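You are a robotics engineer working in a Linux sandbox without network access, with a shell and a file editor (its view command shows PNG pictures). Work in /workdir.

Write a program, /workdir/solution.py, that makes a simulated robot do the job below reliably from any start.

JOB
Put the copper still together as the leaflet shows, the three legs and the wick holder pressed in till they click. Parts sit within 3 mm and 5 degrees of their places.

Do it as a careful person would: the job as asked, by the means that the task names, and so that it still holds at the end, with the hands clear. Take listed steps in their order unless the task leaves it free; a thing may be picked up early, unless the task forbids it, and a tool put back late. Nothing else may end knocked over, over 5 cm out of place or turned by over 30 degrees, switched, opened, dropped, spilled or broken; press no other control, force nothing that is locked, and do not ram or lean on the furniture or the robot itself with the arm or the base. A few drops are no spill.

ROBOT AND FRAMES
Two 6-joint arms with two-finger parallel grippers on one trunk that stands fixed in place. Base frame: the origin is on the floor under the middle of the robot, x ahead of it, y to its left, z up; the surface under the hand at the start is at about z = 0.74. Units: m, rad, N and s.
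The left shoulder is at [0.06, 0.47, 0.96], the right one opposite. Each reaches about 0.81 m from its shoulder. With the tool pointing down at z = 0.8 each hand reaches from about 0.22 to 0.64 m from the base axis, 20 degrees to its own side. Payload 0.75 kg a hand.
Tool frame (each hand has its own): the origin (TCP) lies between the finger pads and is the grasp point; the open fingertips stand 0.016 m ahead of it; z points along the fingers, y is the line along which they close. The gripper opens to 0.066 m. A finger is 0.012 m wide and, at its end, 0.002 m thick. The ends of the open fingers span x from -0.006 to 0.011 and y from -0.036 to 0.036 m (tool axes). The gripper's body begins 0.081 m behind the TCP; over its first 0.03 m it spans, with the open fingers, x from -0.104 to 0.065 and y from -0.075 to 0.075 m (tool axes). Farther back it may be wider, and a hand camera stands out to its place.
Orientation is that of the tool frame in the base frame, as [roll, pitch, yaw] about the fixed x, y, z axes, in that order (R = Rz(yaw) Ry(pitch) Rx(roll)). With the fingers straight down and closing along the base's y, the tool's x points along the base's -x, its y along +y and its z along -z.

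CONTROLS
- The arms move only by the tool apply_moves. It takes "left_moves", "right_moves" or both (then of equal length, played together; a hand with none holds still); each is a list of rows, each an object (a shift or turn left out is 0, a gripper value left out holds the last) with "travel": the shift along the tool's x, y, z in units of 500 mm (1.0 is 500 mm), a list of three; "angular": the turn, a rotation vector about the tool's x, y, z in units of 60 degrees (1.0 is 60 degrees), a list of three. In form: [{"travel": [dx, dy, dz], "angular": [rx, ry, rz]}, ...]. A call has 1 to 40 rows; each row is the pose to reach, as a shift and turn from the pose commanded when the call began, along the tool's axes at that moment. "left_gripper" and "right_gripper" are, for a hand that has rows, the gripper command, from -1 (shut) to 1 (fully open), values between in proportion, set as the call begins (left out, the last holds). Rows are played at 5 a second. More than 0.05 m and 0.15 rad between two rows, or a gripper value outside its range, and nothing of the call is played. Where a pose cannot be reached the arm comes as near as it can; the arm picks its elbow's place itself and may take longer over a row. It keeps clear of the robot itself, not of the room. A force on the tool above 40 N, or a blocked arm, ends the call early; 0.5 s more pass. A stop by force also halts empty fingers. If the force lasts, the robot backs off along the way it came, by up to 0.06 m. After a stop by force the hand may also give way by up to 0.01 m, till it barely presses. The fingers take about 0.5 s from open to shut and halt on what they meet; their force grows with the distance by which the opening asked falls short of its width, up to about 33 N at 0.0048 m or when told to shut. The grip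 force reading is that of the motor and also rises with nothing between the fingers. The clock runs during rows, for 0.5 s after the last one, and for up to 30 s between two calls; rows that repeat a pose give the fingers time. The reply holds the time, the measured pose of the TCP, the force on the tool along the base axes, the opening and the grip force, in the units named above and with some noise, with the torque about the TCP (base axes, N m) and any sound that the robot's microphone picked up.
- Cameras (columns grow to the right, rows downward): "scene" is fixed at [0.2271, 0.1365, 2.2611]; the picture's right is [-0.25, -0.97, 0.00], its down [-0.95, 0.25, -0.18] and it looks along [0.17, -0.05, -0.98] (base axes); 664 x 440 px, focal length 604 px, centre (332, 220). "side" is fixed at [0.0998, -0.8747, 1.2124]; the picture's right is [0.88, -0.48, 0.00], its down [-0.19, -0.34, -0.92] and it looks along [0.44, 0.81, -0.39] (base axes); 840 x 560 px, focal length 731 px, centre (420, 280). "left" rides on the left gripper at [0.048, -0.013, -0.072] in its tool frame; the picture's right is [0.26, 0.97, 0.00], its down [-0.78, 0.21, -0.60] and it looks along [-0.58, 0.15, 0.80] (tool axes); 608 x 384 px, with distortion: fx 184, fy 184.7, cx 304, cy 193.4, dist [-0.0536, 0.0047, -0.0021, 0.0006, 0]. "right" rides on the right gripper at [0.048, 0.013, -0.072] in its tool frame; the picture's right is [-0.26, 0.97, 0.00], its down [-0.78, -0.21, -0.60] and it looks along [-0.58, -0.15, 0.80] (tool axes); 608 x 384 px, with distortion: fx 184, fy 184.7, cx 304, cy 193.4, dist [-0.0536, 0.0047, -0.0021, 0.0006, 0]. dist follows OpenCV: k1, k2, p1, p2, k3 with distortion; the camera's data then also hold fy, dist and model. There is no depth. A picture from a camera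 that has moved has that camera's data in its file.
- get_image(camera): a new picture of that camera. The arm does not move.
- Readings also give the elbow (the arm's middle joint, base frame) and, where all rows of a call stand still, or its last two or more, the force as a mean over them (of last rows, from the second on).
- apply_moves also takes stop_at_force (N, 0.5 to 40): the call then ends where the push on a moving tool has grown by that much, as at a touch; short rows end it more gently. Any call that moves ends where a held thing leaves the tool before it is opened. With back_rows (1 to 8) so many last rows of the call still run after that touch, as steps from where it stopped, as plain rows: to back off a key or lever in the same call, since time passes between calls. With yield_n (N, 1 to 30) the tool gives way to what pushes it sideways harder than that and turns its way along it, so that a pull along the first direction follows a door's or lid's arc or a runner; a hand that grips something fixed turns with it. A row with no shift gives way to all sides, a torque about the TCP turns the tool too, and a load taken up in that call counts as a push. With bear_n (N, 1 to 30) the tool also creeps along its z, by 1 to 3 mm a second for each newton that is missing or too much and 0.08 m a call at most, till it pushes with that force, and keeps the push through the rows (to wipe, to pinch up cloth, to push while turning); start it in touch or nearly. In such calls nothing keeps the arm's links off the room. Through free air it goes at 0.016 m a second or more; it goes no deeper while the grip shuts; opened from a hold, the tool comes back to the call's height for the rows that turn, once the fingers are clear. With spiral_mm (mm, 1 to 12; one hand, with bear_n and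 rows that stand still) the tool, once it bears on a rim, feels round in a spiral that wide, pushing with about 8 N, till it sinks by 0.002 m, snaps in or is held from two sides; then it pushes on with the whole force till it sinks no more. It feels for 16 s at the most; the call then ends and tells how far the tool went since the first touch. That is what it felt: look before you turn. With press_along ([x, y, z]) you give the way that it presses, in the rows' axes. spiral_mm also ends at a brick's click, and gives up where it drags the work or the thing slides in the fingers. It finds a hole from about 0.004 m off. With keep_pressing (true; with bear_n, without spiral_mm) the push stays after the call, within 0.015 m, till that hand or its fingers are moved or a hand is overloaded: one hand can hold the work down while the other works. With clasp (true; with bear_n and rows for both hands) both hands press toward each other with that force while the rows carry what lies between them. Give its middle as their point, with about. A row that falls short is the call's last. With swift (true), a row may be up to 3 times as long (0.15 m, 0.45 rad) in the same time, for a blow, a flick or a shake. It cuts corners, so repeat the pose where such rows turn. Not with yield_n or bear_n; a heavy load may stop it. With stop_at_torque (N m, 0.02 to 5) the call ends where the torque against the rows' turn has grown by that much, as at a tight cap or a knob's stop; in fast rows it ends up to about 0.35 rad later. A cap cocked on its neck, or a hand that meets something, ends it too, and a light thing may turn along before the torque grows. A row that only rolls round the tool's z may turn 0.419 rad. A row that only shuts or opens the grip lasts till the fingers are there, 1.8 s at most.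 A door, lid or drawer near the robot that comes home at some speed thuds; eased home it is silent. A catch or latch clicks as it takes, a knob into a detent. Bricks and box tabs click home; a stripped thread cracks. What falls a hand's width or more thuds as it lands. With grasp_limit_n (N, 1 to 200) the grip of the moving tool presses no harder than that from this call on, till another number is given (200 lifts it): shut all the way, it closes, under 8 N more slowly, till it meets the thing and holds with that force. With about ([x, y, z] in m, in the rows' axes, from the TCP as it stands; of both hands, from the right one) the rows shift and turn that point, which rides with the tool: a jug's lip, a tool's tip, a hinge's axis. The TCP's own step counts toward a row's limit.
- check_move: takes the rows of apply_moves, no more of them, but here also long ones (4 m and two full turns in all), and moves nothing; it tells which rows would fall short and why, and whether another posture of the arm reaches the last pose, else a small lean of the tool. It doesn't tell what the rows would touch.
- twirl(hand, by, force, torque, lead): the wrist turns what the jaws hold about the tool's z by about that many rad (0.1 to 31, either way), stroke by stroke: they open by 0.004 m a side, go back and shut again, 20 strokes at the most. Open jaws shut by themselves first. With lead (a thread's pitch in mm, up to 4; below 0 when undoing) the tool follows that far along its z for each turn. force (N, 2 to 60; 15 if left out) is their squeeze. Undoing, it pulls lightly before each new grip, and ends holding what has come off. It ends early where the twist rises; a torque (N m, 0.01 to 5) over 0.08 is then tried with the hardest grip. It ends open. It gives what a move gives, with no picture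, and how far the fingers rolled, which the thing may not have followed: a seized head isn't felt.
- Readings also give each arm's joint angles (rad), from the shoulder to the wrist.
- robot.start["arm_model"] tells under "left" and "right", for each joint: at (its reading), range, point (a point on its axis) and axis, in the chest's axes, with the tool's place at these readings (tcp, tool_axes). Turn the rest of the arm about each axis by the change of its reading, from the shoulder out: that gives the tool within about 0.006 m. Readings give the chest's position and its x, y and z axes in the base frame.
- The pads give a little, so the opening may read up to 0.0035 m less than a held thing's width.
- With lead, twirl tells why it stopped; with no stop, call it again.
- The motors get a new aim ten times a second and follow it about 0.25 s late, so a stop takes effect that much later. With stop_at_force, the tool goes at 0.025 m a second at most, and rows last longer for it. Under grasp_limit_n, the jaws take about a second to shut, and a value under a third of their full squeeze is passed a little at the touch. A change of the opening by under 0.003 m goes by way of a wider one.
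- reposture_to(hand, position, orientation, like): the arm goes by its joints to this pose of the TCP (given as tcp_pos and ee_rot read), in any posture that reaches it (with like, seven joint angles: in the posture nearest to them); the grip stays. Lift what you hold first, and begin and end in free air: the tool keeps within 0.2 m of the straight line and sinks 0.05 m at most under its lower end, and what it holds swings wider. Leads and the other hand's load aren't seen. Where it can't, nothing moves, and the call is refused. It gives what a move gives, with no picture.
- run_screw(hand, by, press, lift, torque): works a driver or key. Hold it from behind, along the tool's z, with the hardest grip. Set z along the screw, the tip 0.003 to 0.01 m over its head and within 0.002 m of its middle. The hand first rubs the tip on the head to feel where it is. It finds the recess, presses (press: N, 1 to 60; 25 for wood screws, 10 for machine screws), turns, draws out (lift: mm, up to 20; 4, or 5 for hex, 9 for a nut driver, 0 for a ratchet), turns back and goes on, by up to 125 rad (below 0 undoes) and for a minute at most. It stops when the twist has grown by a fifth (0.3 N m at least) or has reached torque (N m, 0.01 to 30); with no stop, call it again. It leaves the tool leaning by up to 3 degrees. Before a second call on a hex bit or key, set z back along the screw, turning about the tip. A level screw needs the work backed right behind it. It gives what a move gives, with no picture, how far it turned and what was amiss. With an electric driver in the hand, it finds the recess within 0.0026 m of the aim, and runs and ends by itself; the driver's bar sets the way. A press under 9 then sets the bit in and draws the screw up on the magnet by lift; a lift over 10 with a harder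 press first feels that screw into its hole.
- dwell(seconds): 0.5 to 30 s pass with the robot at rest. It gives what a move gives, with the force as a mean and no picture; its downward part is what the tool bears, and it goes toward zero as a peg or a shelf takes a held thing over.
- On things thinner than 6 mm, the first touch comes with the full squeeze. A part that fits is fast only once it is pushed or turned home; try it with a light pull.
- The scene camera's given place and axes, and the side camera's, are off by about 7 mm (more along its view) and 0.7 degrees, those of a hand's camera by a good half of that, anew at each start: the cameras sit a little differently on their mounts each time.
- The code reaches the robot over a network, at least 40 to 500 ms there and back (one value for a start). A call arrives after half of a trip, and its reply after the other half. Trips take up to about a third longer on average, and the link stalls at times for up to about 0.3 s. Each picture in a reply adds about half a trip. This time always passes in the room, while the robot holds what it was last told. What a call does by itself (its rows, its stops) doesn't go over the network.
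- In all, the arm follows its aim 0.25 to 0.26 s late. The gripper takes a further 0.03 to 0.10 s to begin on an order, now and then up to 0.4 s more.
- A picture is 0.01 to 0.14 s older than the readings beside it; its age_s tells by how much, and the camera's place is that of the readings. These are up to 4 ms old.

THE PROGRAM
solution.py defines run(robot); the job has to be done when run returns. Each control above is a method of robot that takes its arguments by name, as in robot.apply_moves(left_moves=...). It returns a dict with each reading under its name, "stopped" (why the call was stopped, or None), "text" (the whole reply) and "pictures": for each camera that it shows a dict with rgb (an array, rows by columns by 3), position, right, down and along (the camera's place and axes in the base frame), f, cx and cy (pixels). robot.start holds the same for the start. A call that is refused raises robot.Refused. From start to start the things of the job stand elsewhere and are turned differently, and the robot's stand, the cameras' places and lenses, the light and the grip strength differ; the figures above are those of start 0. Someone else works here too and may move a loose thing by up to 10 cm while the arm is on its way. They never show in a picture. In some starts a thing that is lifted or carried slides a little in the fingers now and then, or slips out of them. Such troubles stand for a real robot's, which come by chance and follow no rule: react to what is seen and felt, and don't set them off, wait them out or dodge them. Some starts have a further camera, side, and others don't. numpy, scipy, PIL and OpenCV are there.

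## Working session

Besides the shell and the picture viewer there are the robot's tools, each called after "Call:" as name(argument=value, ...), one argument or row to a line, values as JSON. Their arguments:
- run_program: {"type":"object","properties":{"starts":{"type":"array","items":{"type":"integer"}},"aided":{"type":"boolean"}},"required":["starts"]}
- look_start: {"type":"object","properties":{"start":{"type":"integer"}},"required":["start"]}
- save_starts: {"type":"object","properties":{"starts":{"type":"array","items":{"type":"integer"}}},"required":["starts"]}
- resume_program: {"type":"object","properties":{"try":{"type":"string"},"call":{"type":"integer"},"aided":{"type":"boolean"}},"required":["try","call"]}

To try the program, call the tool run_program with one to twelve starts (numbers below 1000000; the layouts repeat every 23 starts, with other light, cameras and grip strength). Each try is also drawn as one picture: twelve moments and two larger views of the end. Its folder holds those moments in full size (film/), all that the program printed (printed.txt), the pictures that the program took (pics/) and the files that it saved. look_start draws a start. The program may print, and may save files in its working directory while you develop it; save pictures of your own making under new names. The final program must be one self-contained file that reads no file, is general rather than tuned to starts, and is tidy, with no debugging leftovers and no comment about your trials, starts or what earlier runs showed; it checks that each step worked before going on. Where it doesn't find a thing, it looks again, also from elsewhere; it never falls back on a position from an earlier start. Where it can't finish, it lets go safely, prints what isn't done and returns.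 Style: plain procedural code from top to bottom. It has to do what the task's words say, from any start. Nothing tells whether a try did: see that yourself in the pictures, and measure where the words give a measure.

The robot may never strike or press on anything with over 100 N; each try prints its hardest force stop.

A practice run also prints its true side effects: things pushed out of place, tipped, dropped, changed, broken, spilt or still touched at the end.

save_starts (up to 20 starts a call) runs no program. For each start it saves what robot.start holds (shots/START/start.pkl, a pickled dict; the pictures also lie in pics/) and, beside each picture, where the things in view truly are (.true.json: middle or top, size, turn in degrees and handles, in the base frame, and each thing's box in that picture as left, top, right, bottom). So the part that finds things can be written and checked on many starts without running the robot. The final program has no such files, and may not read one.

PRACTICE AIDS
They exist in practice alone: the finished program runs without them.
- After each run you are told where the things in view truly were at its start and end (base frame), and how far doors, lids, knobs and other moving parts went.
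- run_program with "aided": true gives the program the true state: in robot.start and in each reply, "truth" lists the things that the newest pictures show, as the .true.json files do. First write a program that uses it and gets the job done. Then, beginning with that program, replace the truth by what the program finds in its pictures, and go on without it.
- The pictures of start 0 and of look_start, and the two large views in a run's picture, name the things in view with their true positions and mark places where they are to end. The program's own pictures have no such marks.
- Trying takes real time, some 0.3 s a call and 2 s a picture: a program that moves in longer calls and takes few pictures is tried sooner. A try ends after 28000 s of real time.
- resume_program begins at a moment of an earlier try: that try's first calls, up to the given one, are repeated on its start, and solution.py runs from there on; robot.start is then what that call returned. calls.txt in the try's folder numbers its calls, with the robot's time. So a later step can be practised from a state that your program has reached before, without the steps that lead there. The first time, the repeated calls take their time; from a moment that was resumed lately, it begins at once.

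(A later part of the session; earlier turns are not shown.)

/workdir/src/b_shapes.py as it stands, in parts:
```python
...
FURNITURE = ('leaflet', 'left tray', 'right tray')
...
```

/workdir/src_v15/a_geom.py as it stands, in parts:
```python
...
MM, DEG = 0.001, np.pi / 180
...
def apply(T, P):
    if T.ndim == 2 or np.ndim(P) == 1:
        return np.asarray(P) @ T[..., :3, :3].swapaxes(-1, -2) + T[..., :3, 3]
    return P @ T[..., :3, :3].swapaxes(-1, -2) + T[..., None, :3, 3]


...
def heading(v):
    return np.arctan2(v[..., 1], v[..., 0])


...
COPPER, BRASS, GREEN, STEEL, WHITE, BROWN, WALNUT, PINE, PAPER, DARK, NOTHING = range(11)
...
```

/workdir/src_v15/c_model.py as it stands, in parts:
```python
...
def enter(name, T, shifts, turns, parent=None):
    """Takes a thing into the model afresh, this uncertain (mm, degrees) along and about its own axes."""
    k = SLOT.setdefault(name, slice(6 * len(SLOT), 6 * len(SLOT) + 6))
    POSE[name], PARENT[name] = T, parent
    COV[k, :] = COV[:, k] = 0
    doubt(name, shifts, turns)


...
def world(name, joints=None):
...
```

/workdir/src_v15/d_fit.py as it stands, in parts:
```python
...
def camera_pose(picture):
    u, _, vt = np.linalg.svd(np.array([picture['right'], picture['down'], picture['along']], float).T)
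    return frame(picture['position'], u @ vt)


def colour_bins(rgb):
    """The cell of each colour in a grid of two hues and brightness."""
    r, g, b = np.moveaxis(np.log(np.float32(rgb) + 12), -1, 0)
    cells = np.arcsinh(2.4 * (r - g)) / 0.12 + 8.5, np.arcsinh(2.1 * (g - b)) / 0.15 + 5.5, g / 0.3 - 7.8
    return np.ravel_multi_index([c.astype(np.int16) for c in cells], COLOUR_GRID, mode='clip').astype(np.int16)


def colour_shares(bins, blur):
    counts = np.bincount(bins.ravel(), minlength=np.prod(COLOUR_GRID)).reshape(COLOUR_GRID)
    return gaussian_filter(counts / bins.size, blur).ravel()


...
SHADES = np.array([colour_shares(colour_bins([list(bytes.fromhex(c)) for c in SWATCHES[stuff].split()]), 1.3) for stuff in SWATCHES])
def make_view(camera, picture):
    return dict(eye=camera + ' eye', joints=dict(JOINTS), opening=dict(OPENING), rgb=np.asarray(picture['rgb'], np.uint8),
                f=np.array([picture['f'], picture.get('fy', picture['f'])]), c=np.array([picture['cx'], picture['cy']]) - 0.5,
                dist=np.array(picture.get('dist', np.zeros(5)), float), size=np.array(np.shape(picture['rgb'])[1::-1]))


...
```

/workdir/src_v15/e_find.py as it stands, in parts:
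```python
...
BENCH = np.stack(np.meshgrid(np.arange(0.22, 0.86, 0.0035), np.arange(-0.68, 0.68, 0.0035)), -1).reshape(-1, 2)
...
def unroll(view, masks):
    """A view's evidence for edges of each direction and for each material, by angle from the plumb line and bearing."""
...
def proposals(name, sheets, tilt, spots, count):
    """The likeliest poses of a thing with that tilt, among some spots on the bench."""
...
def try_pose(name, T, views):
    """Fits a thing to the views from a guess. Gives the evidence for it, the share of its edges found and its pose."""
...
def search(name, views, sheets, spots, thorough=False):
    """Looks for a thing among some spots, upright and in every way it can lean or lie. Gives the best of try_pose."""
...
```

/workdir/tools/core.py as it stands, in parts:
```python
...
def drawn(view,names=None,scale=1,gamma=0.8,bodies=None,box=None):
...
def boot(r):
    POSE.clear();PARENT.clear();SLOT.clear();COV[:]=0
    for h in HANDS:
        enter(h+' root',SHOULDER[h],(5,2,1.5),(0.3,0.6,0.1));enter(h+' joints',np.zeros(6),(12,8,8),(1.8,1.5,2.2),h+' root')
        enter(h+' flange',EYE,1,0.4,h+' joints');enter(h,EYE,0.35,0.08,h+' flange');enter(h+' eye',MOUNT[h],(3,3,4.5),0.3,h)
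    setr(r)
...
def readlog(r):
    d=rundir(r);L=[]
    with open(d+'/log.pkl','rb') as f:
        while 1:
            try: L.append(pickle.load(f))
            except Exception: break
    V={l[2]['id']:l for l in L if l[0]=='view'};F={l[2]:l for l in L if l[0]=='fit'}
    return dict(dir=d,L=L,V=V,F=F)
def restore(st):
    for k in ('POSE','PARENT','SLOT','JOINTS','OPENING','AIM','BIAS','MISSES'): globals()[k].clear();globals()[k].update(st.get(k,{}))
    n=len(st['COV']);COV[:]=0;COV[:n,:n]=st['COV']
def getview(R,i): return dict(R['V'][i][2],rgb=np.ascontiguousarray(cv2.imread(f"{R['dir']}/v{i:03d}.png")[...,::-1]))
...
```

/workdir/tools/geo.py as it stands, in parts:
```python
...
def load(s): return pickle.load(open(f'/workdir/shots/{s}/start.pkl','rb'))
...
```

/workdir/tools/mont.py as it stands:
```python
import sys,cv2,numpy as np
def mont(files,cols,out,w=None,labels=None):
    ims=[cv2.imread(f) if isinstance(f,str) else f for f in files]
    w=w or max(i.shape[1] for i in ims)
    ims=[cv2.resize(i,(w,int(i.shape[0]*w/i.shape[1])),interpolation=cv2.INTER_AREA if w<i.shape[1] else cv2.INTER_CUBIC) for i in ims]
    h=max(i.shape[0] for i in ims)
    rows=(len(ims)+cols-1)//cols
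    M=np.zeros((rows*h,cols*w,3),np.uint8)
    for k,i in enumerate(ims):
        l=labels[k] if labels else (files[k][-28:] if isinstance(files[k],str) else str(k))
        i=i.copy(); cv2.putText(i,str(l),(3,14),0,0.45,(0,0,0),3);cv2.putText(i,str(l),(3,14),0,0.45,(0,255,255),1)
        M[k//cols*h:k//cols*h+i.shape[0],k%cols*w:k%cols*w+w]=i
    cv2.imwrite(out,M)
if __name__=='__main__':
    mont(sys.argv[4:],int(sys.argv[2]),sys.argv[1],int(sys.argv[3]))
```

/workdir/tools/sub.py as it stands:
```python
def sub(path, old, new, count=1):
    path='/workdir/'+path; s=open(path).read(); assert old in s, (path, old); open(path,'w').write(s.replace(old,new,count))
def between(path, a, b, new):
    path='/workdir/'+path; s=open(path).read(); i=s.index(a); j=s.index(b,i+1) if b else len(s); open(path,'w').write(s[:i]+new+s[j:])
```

View /workdir/v/a.png

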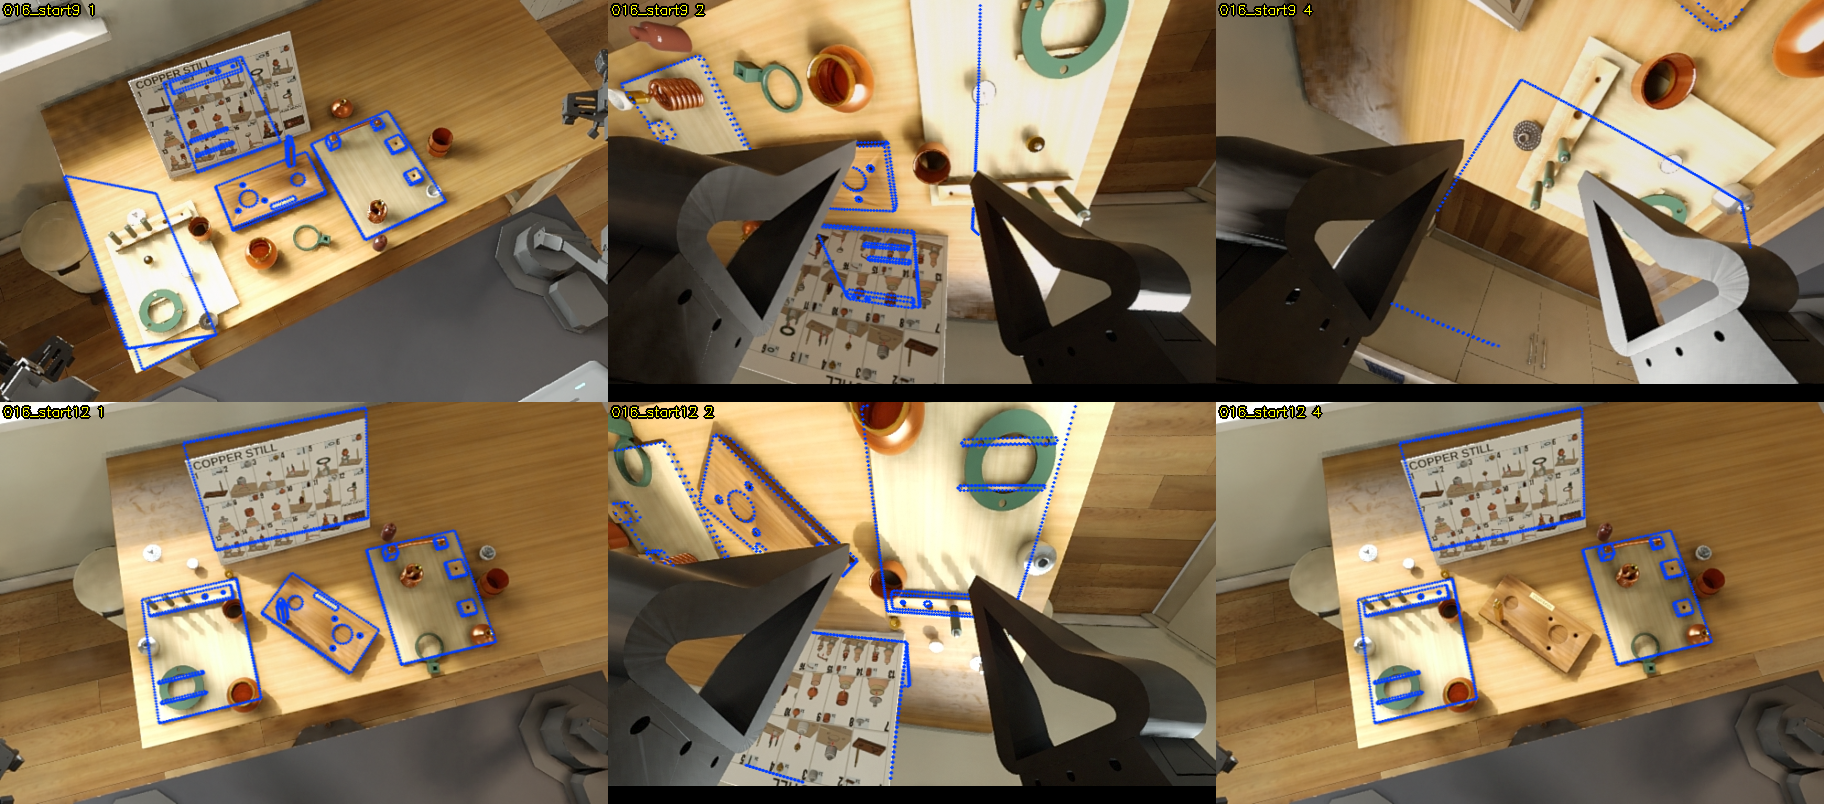

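```bash
cd /workdir/tools; export OPENBLAS_NUM_THREADS=1; python3 - <<'EOF'
from sub import *
between('src/d_fit.py', "        view['bins'] = colour_bins(view['rgb'])", "    return dict(view, T=", """        bins, odds = colour_bins(view['rgb']), np.zeros((NOTHING + 1, SHADES.shape[1]), np.float32)
        odds[:len(SHADES)] = np.clip(np.log((SHADES + 3e-5) / (colour_shares(bins, 0.8) + 1e-4)) / 3, -0.7, 1)
        # Print is told by its many dark marks, so each colour has a second cell for where the picture is that busy.
        light = np.log(view['tones'][..., 0] + 12)
        busy = cv2.blur(np.float32(cv2.morphologyEx(light, cv2.MORPH_BLACKHAT, np.ones((7, 7))) > 0.15), (17, 17)) > 0.12
        view['bins'], view['odds'] = bins + np.int16(busy * odds.shape[1]), np.tile(odds, 2)
        view['odds'][PAPER] = np.r_[odds[PAPER] / 2 - 0.7, odds[PAPER] / 2 + 0.7]
""")
EOF
cat > f1.py <<'EOF'
from core import *
def scene_of(s):
    if '_' in s:
        R=readlog(s);restore(R['V'][1][3]);v=getview(R,1);tr=R['V'][1][4]
    else:
        st=pickle.load(open(f'/workdir/shots/{s}/start.pkl','rb'));boot(st);p=st['pictures']['scene']
        enter('scene eye', camera_pose(p), (5, 5, 8), 0.6);v=make_view('scene',p);tr=json.load(open(f'/workdir/shots/{s}/pics/000_scene.true.json'))
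        tr=tr['things'] if isinstance(tr,dict) else tr
    return v,{t['name']:t for t in tr or []}
if __name__=='__main__':
  ims=[];lab=[]
  for s in sys.argv[2:]:
    v,tr=scene_of(s);sheet=unroll(v,());out=[]
    for name in ('base',*FURNITURE):
        e,m,T=search(name,[v],[sheet],BENCH);enter(name,T,(4,4,.2),(.05,.05,1.5));out.append(f"{e:3.0f} {m:.2f}")
    err=[]
    for n,t,p in (('base','still base',(0,0,0)),('left tray','stand leg',(-89,125,0)),('right tray','swan neck pipe',(0,130,0))):
        err.append(round(np.linalg.norm(apply(world(n),np.array(p)*MM)[:2]-tr[t]['centre'][:2])*1000) if t in tr else None)
    print(s,out,err,'leaflet',(world('leaflet')[:2,3]*1000).round(),round(heading(world('leaflet')[:3,0])/DEG),flush=True)
    ims.append(drawn(v));lab.append(s)
  mont(ims,5,sys.argv[1],380,lab)
EOF
cd ..; python3 tools/f1.py v/a.png $(seq 0 19) > /tmp/f1a.txt & python3 tools/f1.py v/b.png $(seq 20 39) 016_start9 016_start12 014_start4 015_start21 016_start1 > /tmp/f1b.txt; wait; cat /tmp/f1a.txt /tmp/f1b.txt | sed "s/'//g"
```

```text
0 [ 18 0.63,  20 0.42,   8 0.38,  16 0.66] [19, 281, 19] leaflet [698.  61.] -80
1 [ 11 0.54,  29 0.72,  16 0.60,  14 0.65] [13, 10, 10] leaflet [682.  96.] -96
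2 [ 17 0.66,  24 0.42,  22 0.69,  16 0.66] [20, 22, 24] leaflet [856.  79.] 88
3 [ 15 0.68,  34 0.73,  20 0.67,  15 0.68] [7, 5, 16] leaflet [687.  98.] -87
4 [ 13 0.55,  23 0.55,  12 0.51, -13 0.19] [9, 10, 452] leaflet [836.  59.] 89
5 [ 13 0.61,  24 0.69,  16 0.61,  -3 0.38] [12, 11, 190] leaflet [700.  90.] -82
6 [ 16 0.76,  39 0.80,  21 0.64,  17 0.67] [12, 14, 11] leaflet [682.  68.] -97
7 [ 18 0.63,  26 0.55,  21 0.69,  16 0.68] [5, 9, 5] leaflet [850. -62.] 92
8 [ 22 0.73,  22 0.54,  15 0.59,  14 0.65] [6, 8, 7] leaflet [857.  10.] 88
9 [ 13 0.64,  22 0.48,   5 0.33,   1 0.36] [10, 142, 237] leaflet [714.  72.] -98
10 [ 18 0.66,  27 0.71,  12 0.59,   6 0.53] [13, 375, 194] leaflet [635.  43.] -85
11 [ 12 0.72,  35 0.88,  20 0.66,  13 0.68] [10, 10, 5] leaflet [677.  52.] -94
12 [ 11 0.56,  20 0.50,  15 0.58,  -2 0.37] [12, 11, 95] leaflet [720.  11.] -90
13 [ 16 0.63,  29 0.73,  17 0.64,   8 0.63] [9, 12, 2] leaflet [731.  48.] -99
14 [  6 0.38,  31 0.74,  12 0.53,   7 0.64] [679, 18, 8] leaflet [677.   6.] -90
15 [  5 0.47,  35 0.73,   5 0.40,   2 0.47] [186, 282, 255] leaflet [674.  10.] -92
16 [ 17 0.71,  33 0.93,  13 0.53,  16 0.66] [2, 270, 2] leaflet [735.   5.] -91
17 [  2 0.35,  30 0.67,  15 0.64,  -4 0.26] [105, 8, 274] leaflet [684. 212.] -93
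18 [ 22 0.69,  20 0.44,  19 0.73,  14 0.61] [12, 9, 26] leaflet [773.  89.] -90
19 [ 19 0.72,  27 0.67,  19 0.61,  18 0.70] [11, 10, 9] leaflet [684.  60.] -91
20 [ 18 0.73,  29 0.87,  19 0.64,  17 0.79] [13, 11, 12] leaflet [690. 128.] -90
21 [  1 0.32,  36 0.88,  16 0.69,  -6 0.24] [115, 12, 389] leaflet [660.  32.] -87
22 [ 19 0.75,  25 0.67,  14 0.64,  15 0.71] [14, 9, 13] leaflet [713.  36.] -90
23 [ 17 0.67,  22 0.46,  15 0.59,  15 0.67] [14, 18, 15] leaflet [852. 101.] 95
24 [ 20 0.69,  27 0.93,   6 0.45,  16 0.68] [7, 228, 7] leaflet [695. 106.] -97
25 [ 16 0.65,  19 0.51,  18 0.60,   2 0.41] [14, 11, 49] leaflet [696. 195.] -92
26 [ 11 0.52,  28 0.69,  16 0.55,  17 0.69] [8, 9, 6] leaflet [693.  96.] -87
27 [ 18 0.74,  26 0.59,  16 0.58,   4 0.60] [9, 16, 421] leaflet [855.  42.] 89
28 [  9 0.55,  23 0.52,   7 0.48,  15 0.64] [23, 116, 21] leaflet [854. 205.] 96
29 [ 15 0.66,  29 0.71,  18 0.67,  -0 0.36] [18, 23, 217] leaflet [689.  49.] -97
30 [ 20 0.67,  24 0.55,  20 0.73,  15 0.66] [8, 4, 14] leaflet [847. -54.] 91
31 [ 19 0.76,   7 0.34,  15 0.53,  18 0.73] [13, 18, 15] leaflet [678.  96.] -92
32 [ 18 0.75,  16 0.25,  15 0.60,  22 0.79] [8, 17, 12] leaflet [846.  17.] 68
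33 [ 19 0.65,  32 0.68,   4 0.31,  12 0.64] [9, 382, 24] leaflet [639.  58.] -86
34 [ 16 0.66,  34 0.72,   6 0.26,  14 0.66] [17, 100, 15] leaflet [672.  67.] -94
35 [ 18 0.68,  20 0.45,  -2 0.27,  11 0.66] [8, 194, 5] leaflet [704.  -4.] -83
36 [ 21 0.72,  29 0.67,  13 0.66,   6 0.53] [10, 12, 279] leaflet [728.  40.] -100
37 [ 20 0.72,  27 0.73,   8 0.31,   3 0.42] [6, 218, 231] leaflet [693.  21.] -94
38 [  9 0.47,  37 0.74,   9 0.45,  16 0.64] [35, 269, 17] leaflet [692.  -5.] -91
39 [ 18 0.73,  34 0.71,   3 0.24,  16 0.69] [12, 295, 15] leaflet [717.   2.] -90
016_start9 [ 20 0.65,  20 0.47,  16 0.59,  21 0.70] [5, 2, 8] leaflet [710.  76.] -99
016_start12 [ 21 0.72,  20 0.49,  13 0.57,  11 0.58] [10, 11, 11] leaflet [720.  11.] -90
014_start4 [ 16 0.67,  22 0.56,  12 0.55,   4 0.53] [8, 3, 18] leaflet [836.  59.] 89
015_start21 [ 20 0.68,  36 0.88,  18 0.73,  16 0.69] [8, 12, 10] leaflet [660.  32.] -87
016_start1 [ 13 0.54,  29 0.72,  16 0.60,  16 0.66] [8, 10, 10] leaflet [682.  96.] -96
```

```bash
cd /workdir; export OPENBLAS_NUM_THREADS=1; cat > tools/f2.py <<'EOF'
from f1 import *
ims=[];lab=[]
for s in sys.argv[1:]:
    v,tr=scene_of(s);sheet=unroll(v,())
    found=proposals('leaflet',[sheet],0,BENCH,8)
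    res=[(round(sc),try_pose('leaflet',T,[v])) for sc,T in found]
    print(s,[(sc,round(r[0]),round(r[1],2),*(r[2][:2,3]*1000).round().astype(int).tolist(),round(heading(r[2][:3,0])/DEG)) for sc,r in res])
    enter('leaflet',max((r for sc,r in res if r[2][1,0]<0),key=lambda r:r[0])[2],1,1)
    c=apply(world('leaflet'),np.array([0,.07,.13]))
    ims.append(drawn(v,scale=400,box=(c,0.62)));lab.append(s)
    w=dict(v,rgb=np.uint8(v['rgb']*np.where(v['bins']>=SHADES.shape[1],1,.4)[...,None]));ims.append(drawn(w,names=['x'],scale=400,box=(c,0.62)));lab.append(s)
mont(ims,4,'v/a.png',400,lab)
EOF
python3 tools/f2.py 016_start12 016_start9 2 31 32 0
```

```text
016_start12 [(28, 27, 0.66, 691, 5, -87), (21, 20, 0.49, 720, 11, -90), (21, 13, 0.35, 704, -11, -82), (20, 12, 0.33, 680, -14, -83), (20, 11, 0.25, 856, -14, 84), (19, 16, 0.4, 650, -3, -88), (18, 15, 0.49, 689, 90, -88), (18, 22, 0.45, 690, -51, -88)]
016_start9 [(28, 33, 0.71, 695, 61, -94), (24, 18, 0.36, 704, 44, -88), (24, 23, 0.51, 682, -22, -93), (24, 25, 0.6, 675, 51, -92), (22, 17, 0.37, 724, 44, -88), (21, 20, 0.47, 710, 76, -99), (21, 14, 0.3, 857, 37, 77), (20, 16, 0.48, 672, -85, -96)]
2 [(29, 35, 0.75, 693, 81, -92), (25, 31, 0.74, 699, 97, -92), (24, 24, 0.42, 856, 79, 88), (23, 20, 0.55, 697, 149, -91), (22, 24, 0.51, 695, 45, -92), (22, 24, 0.56, 693, 122, -92), (21, 20, 0.42, 677, 107, -92), (21, 13, 0.28, 712, 71, -85)]
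31 [(19, 8, 0.26, 662, 45, -89), (17, 13, 0.3, 657, 22, -100), (16, 29, 0.83, 674, -4, -93), (16, 9, 0.34, 674, 87, -92), (16, 0, 0.31, 672, 137, -86), (16, 0, 0.22, 648, 62, -83), (15, 14, 0.34, 657, 2, -89), (15, 15, 0.34, 685, 17, -100)]
32 [(28, 38, 0.9, 687, 53, -95), (25, 28, 0.68, 680, 32, -95), (24, 22, 0.6, 690, 93, -95), (22, 15, 0.25, 846, 17, 68), (20, 23, 0.47, 663, 48, -95), (20, 13, 0.24, 833, 35, 74), (19, 27, 0.59, 679, -5, -95), (19, 21, 0.61, 691, 120, -96)]
0 [(32, 31, 0.7, 679, 72, -84), (24, 21, 0.44, 695, 64, -80), (23, 21, 0.52, 668, 156, -84), (23, 29, 0.7, 675, 92, -85), (23, 24, 0.52, 685, -1, -84), (23, 10, 0.19, 853, 105, 107), (22, 15, 0.48, 668, 177, -84), (21, 22, 0.51, 678, 115, -84)]
```

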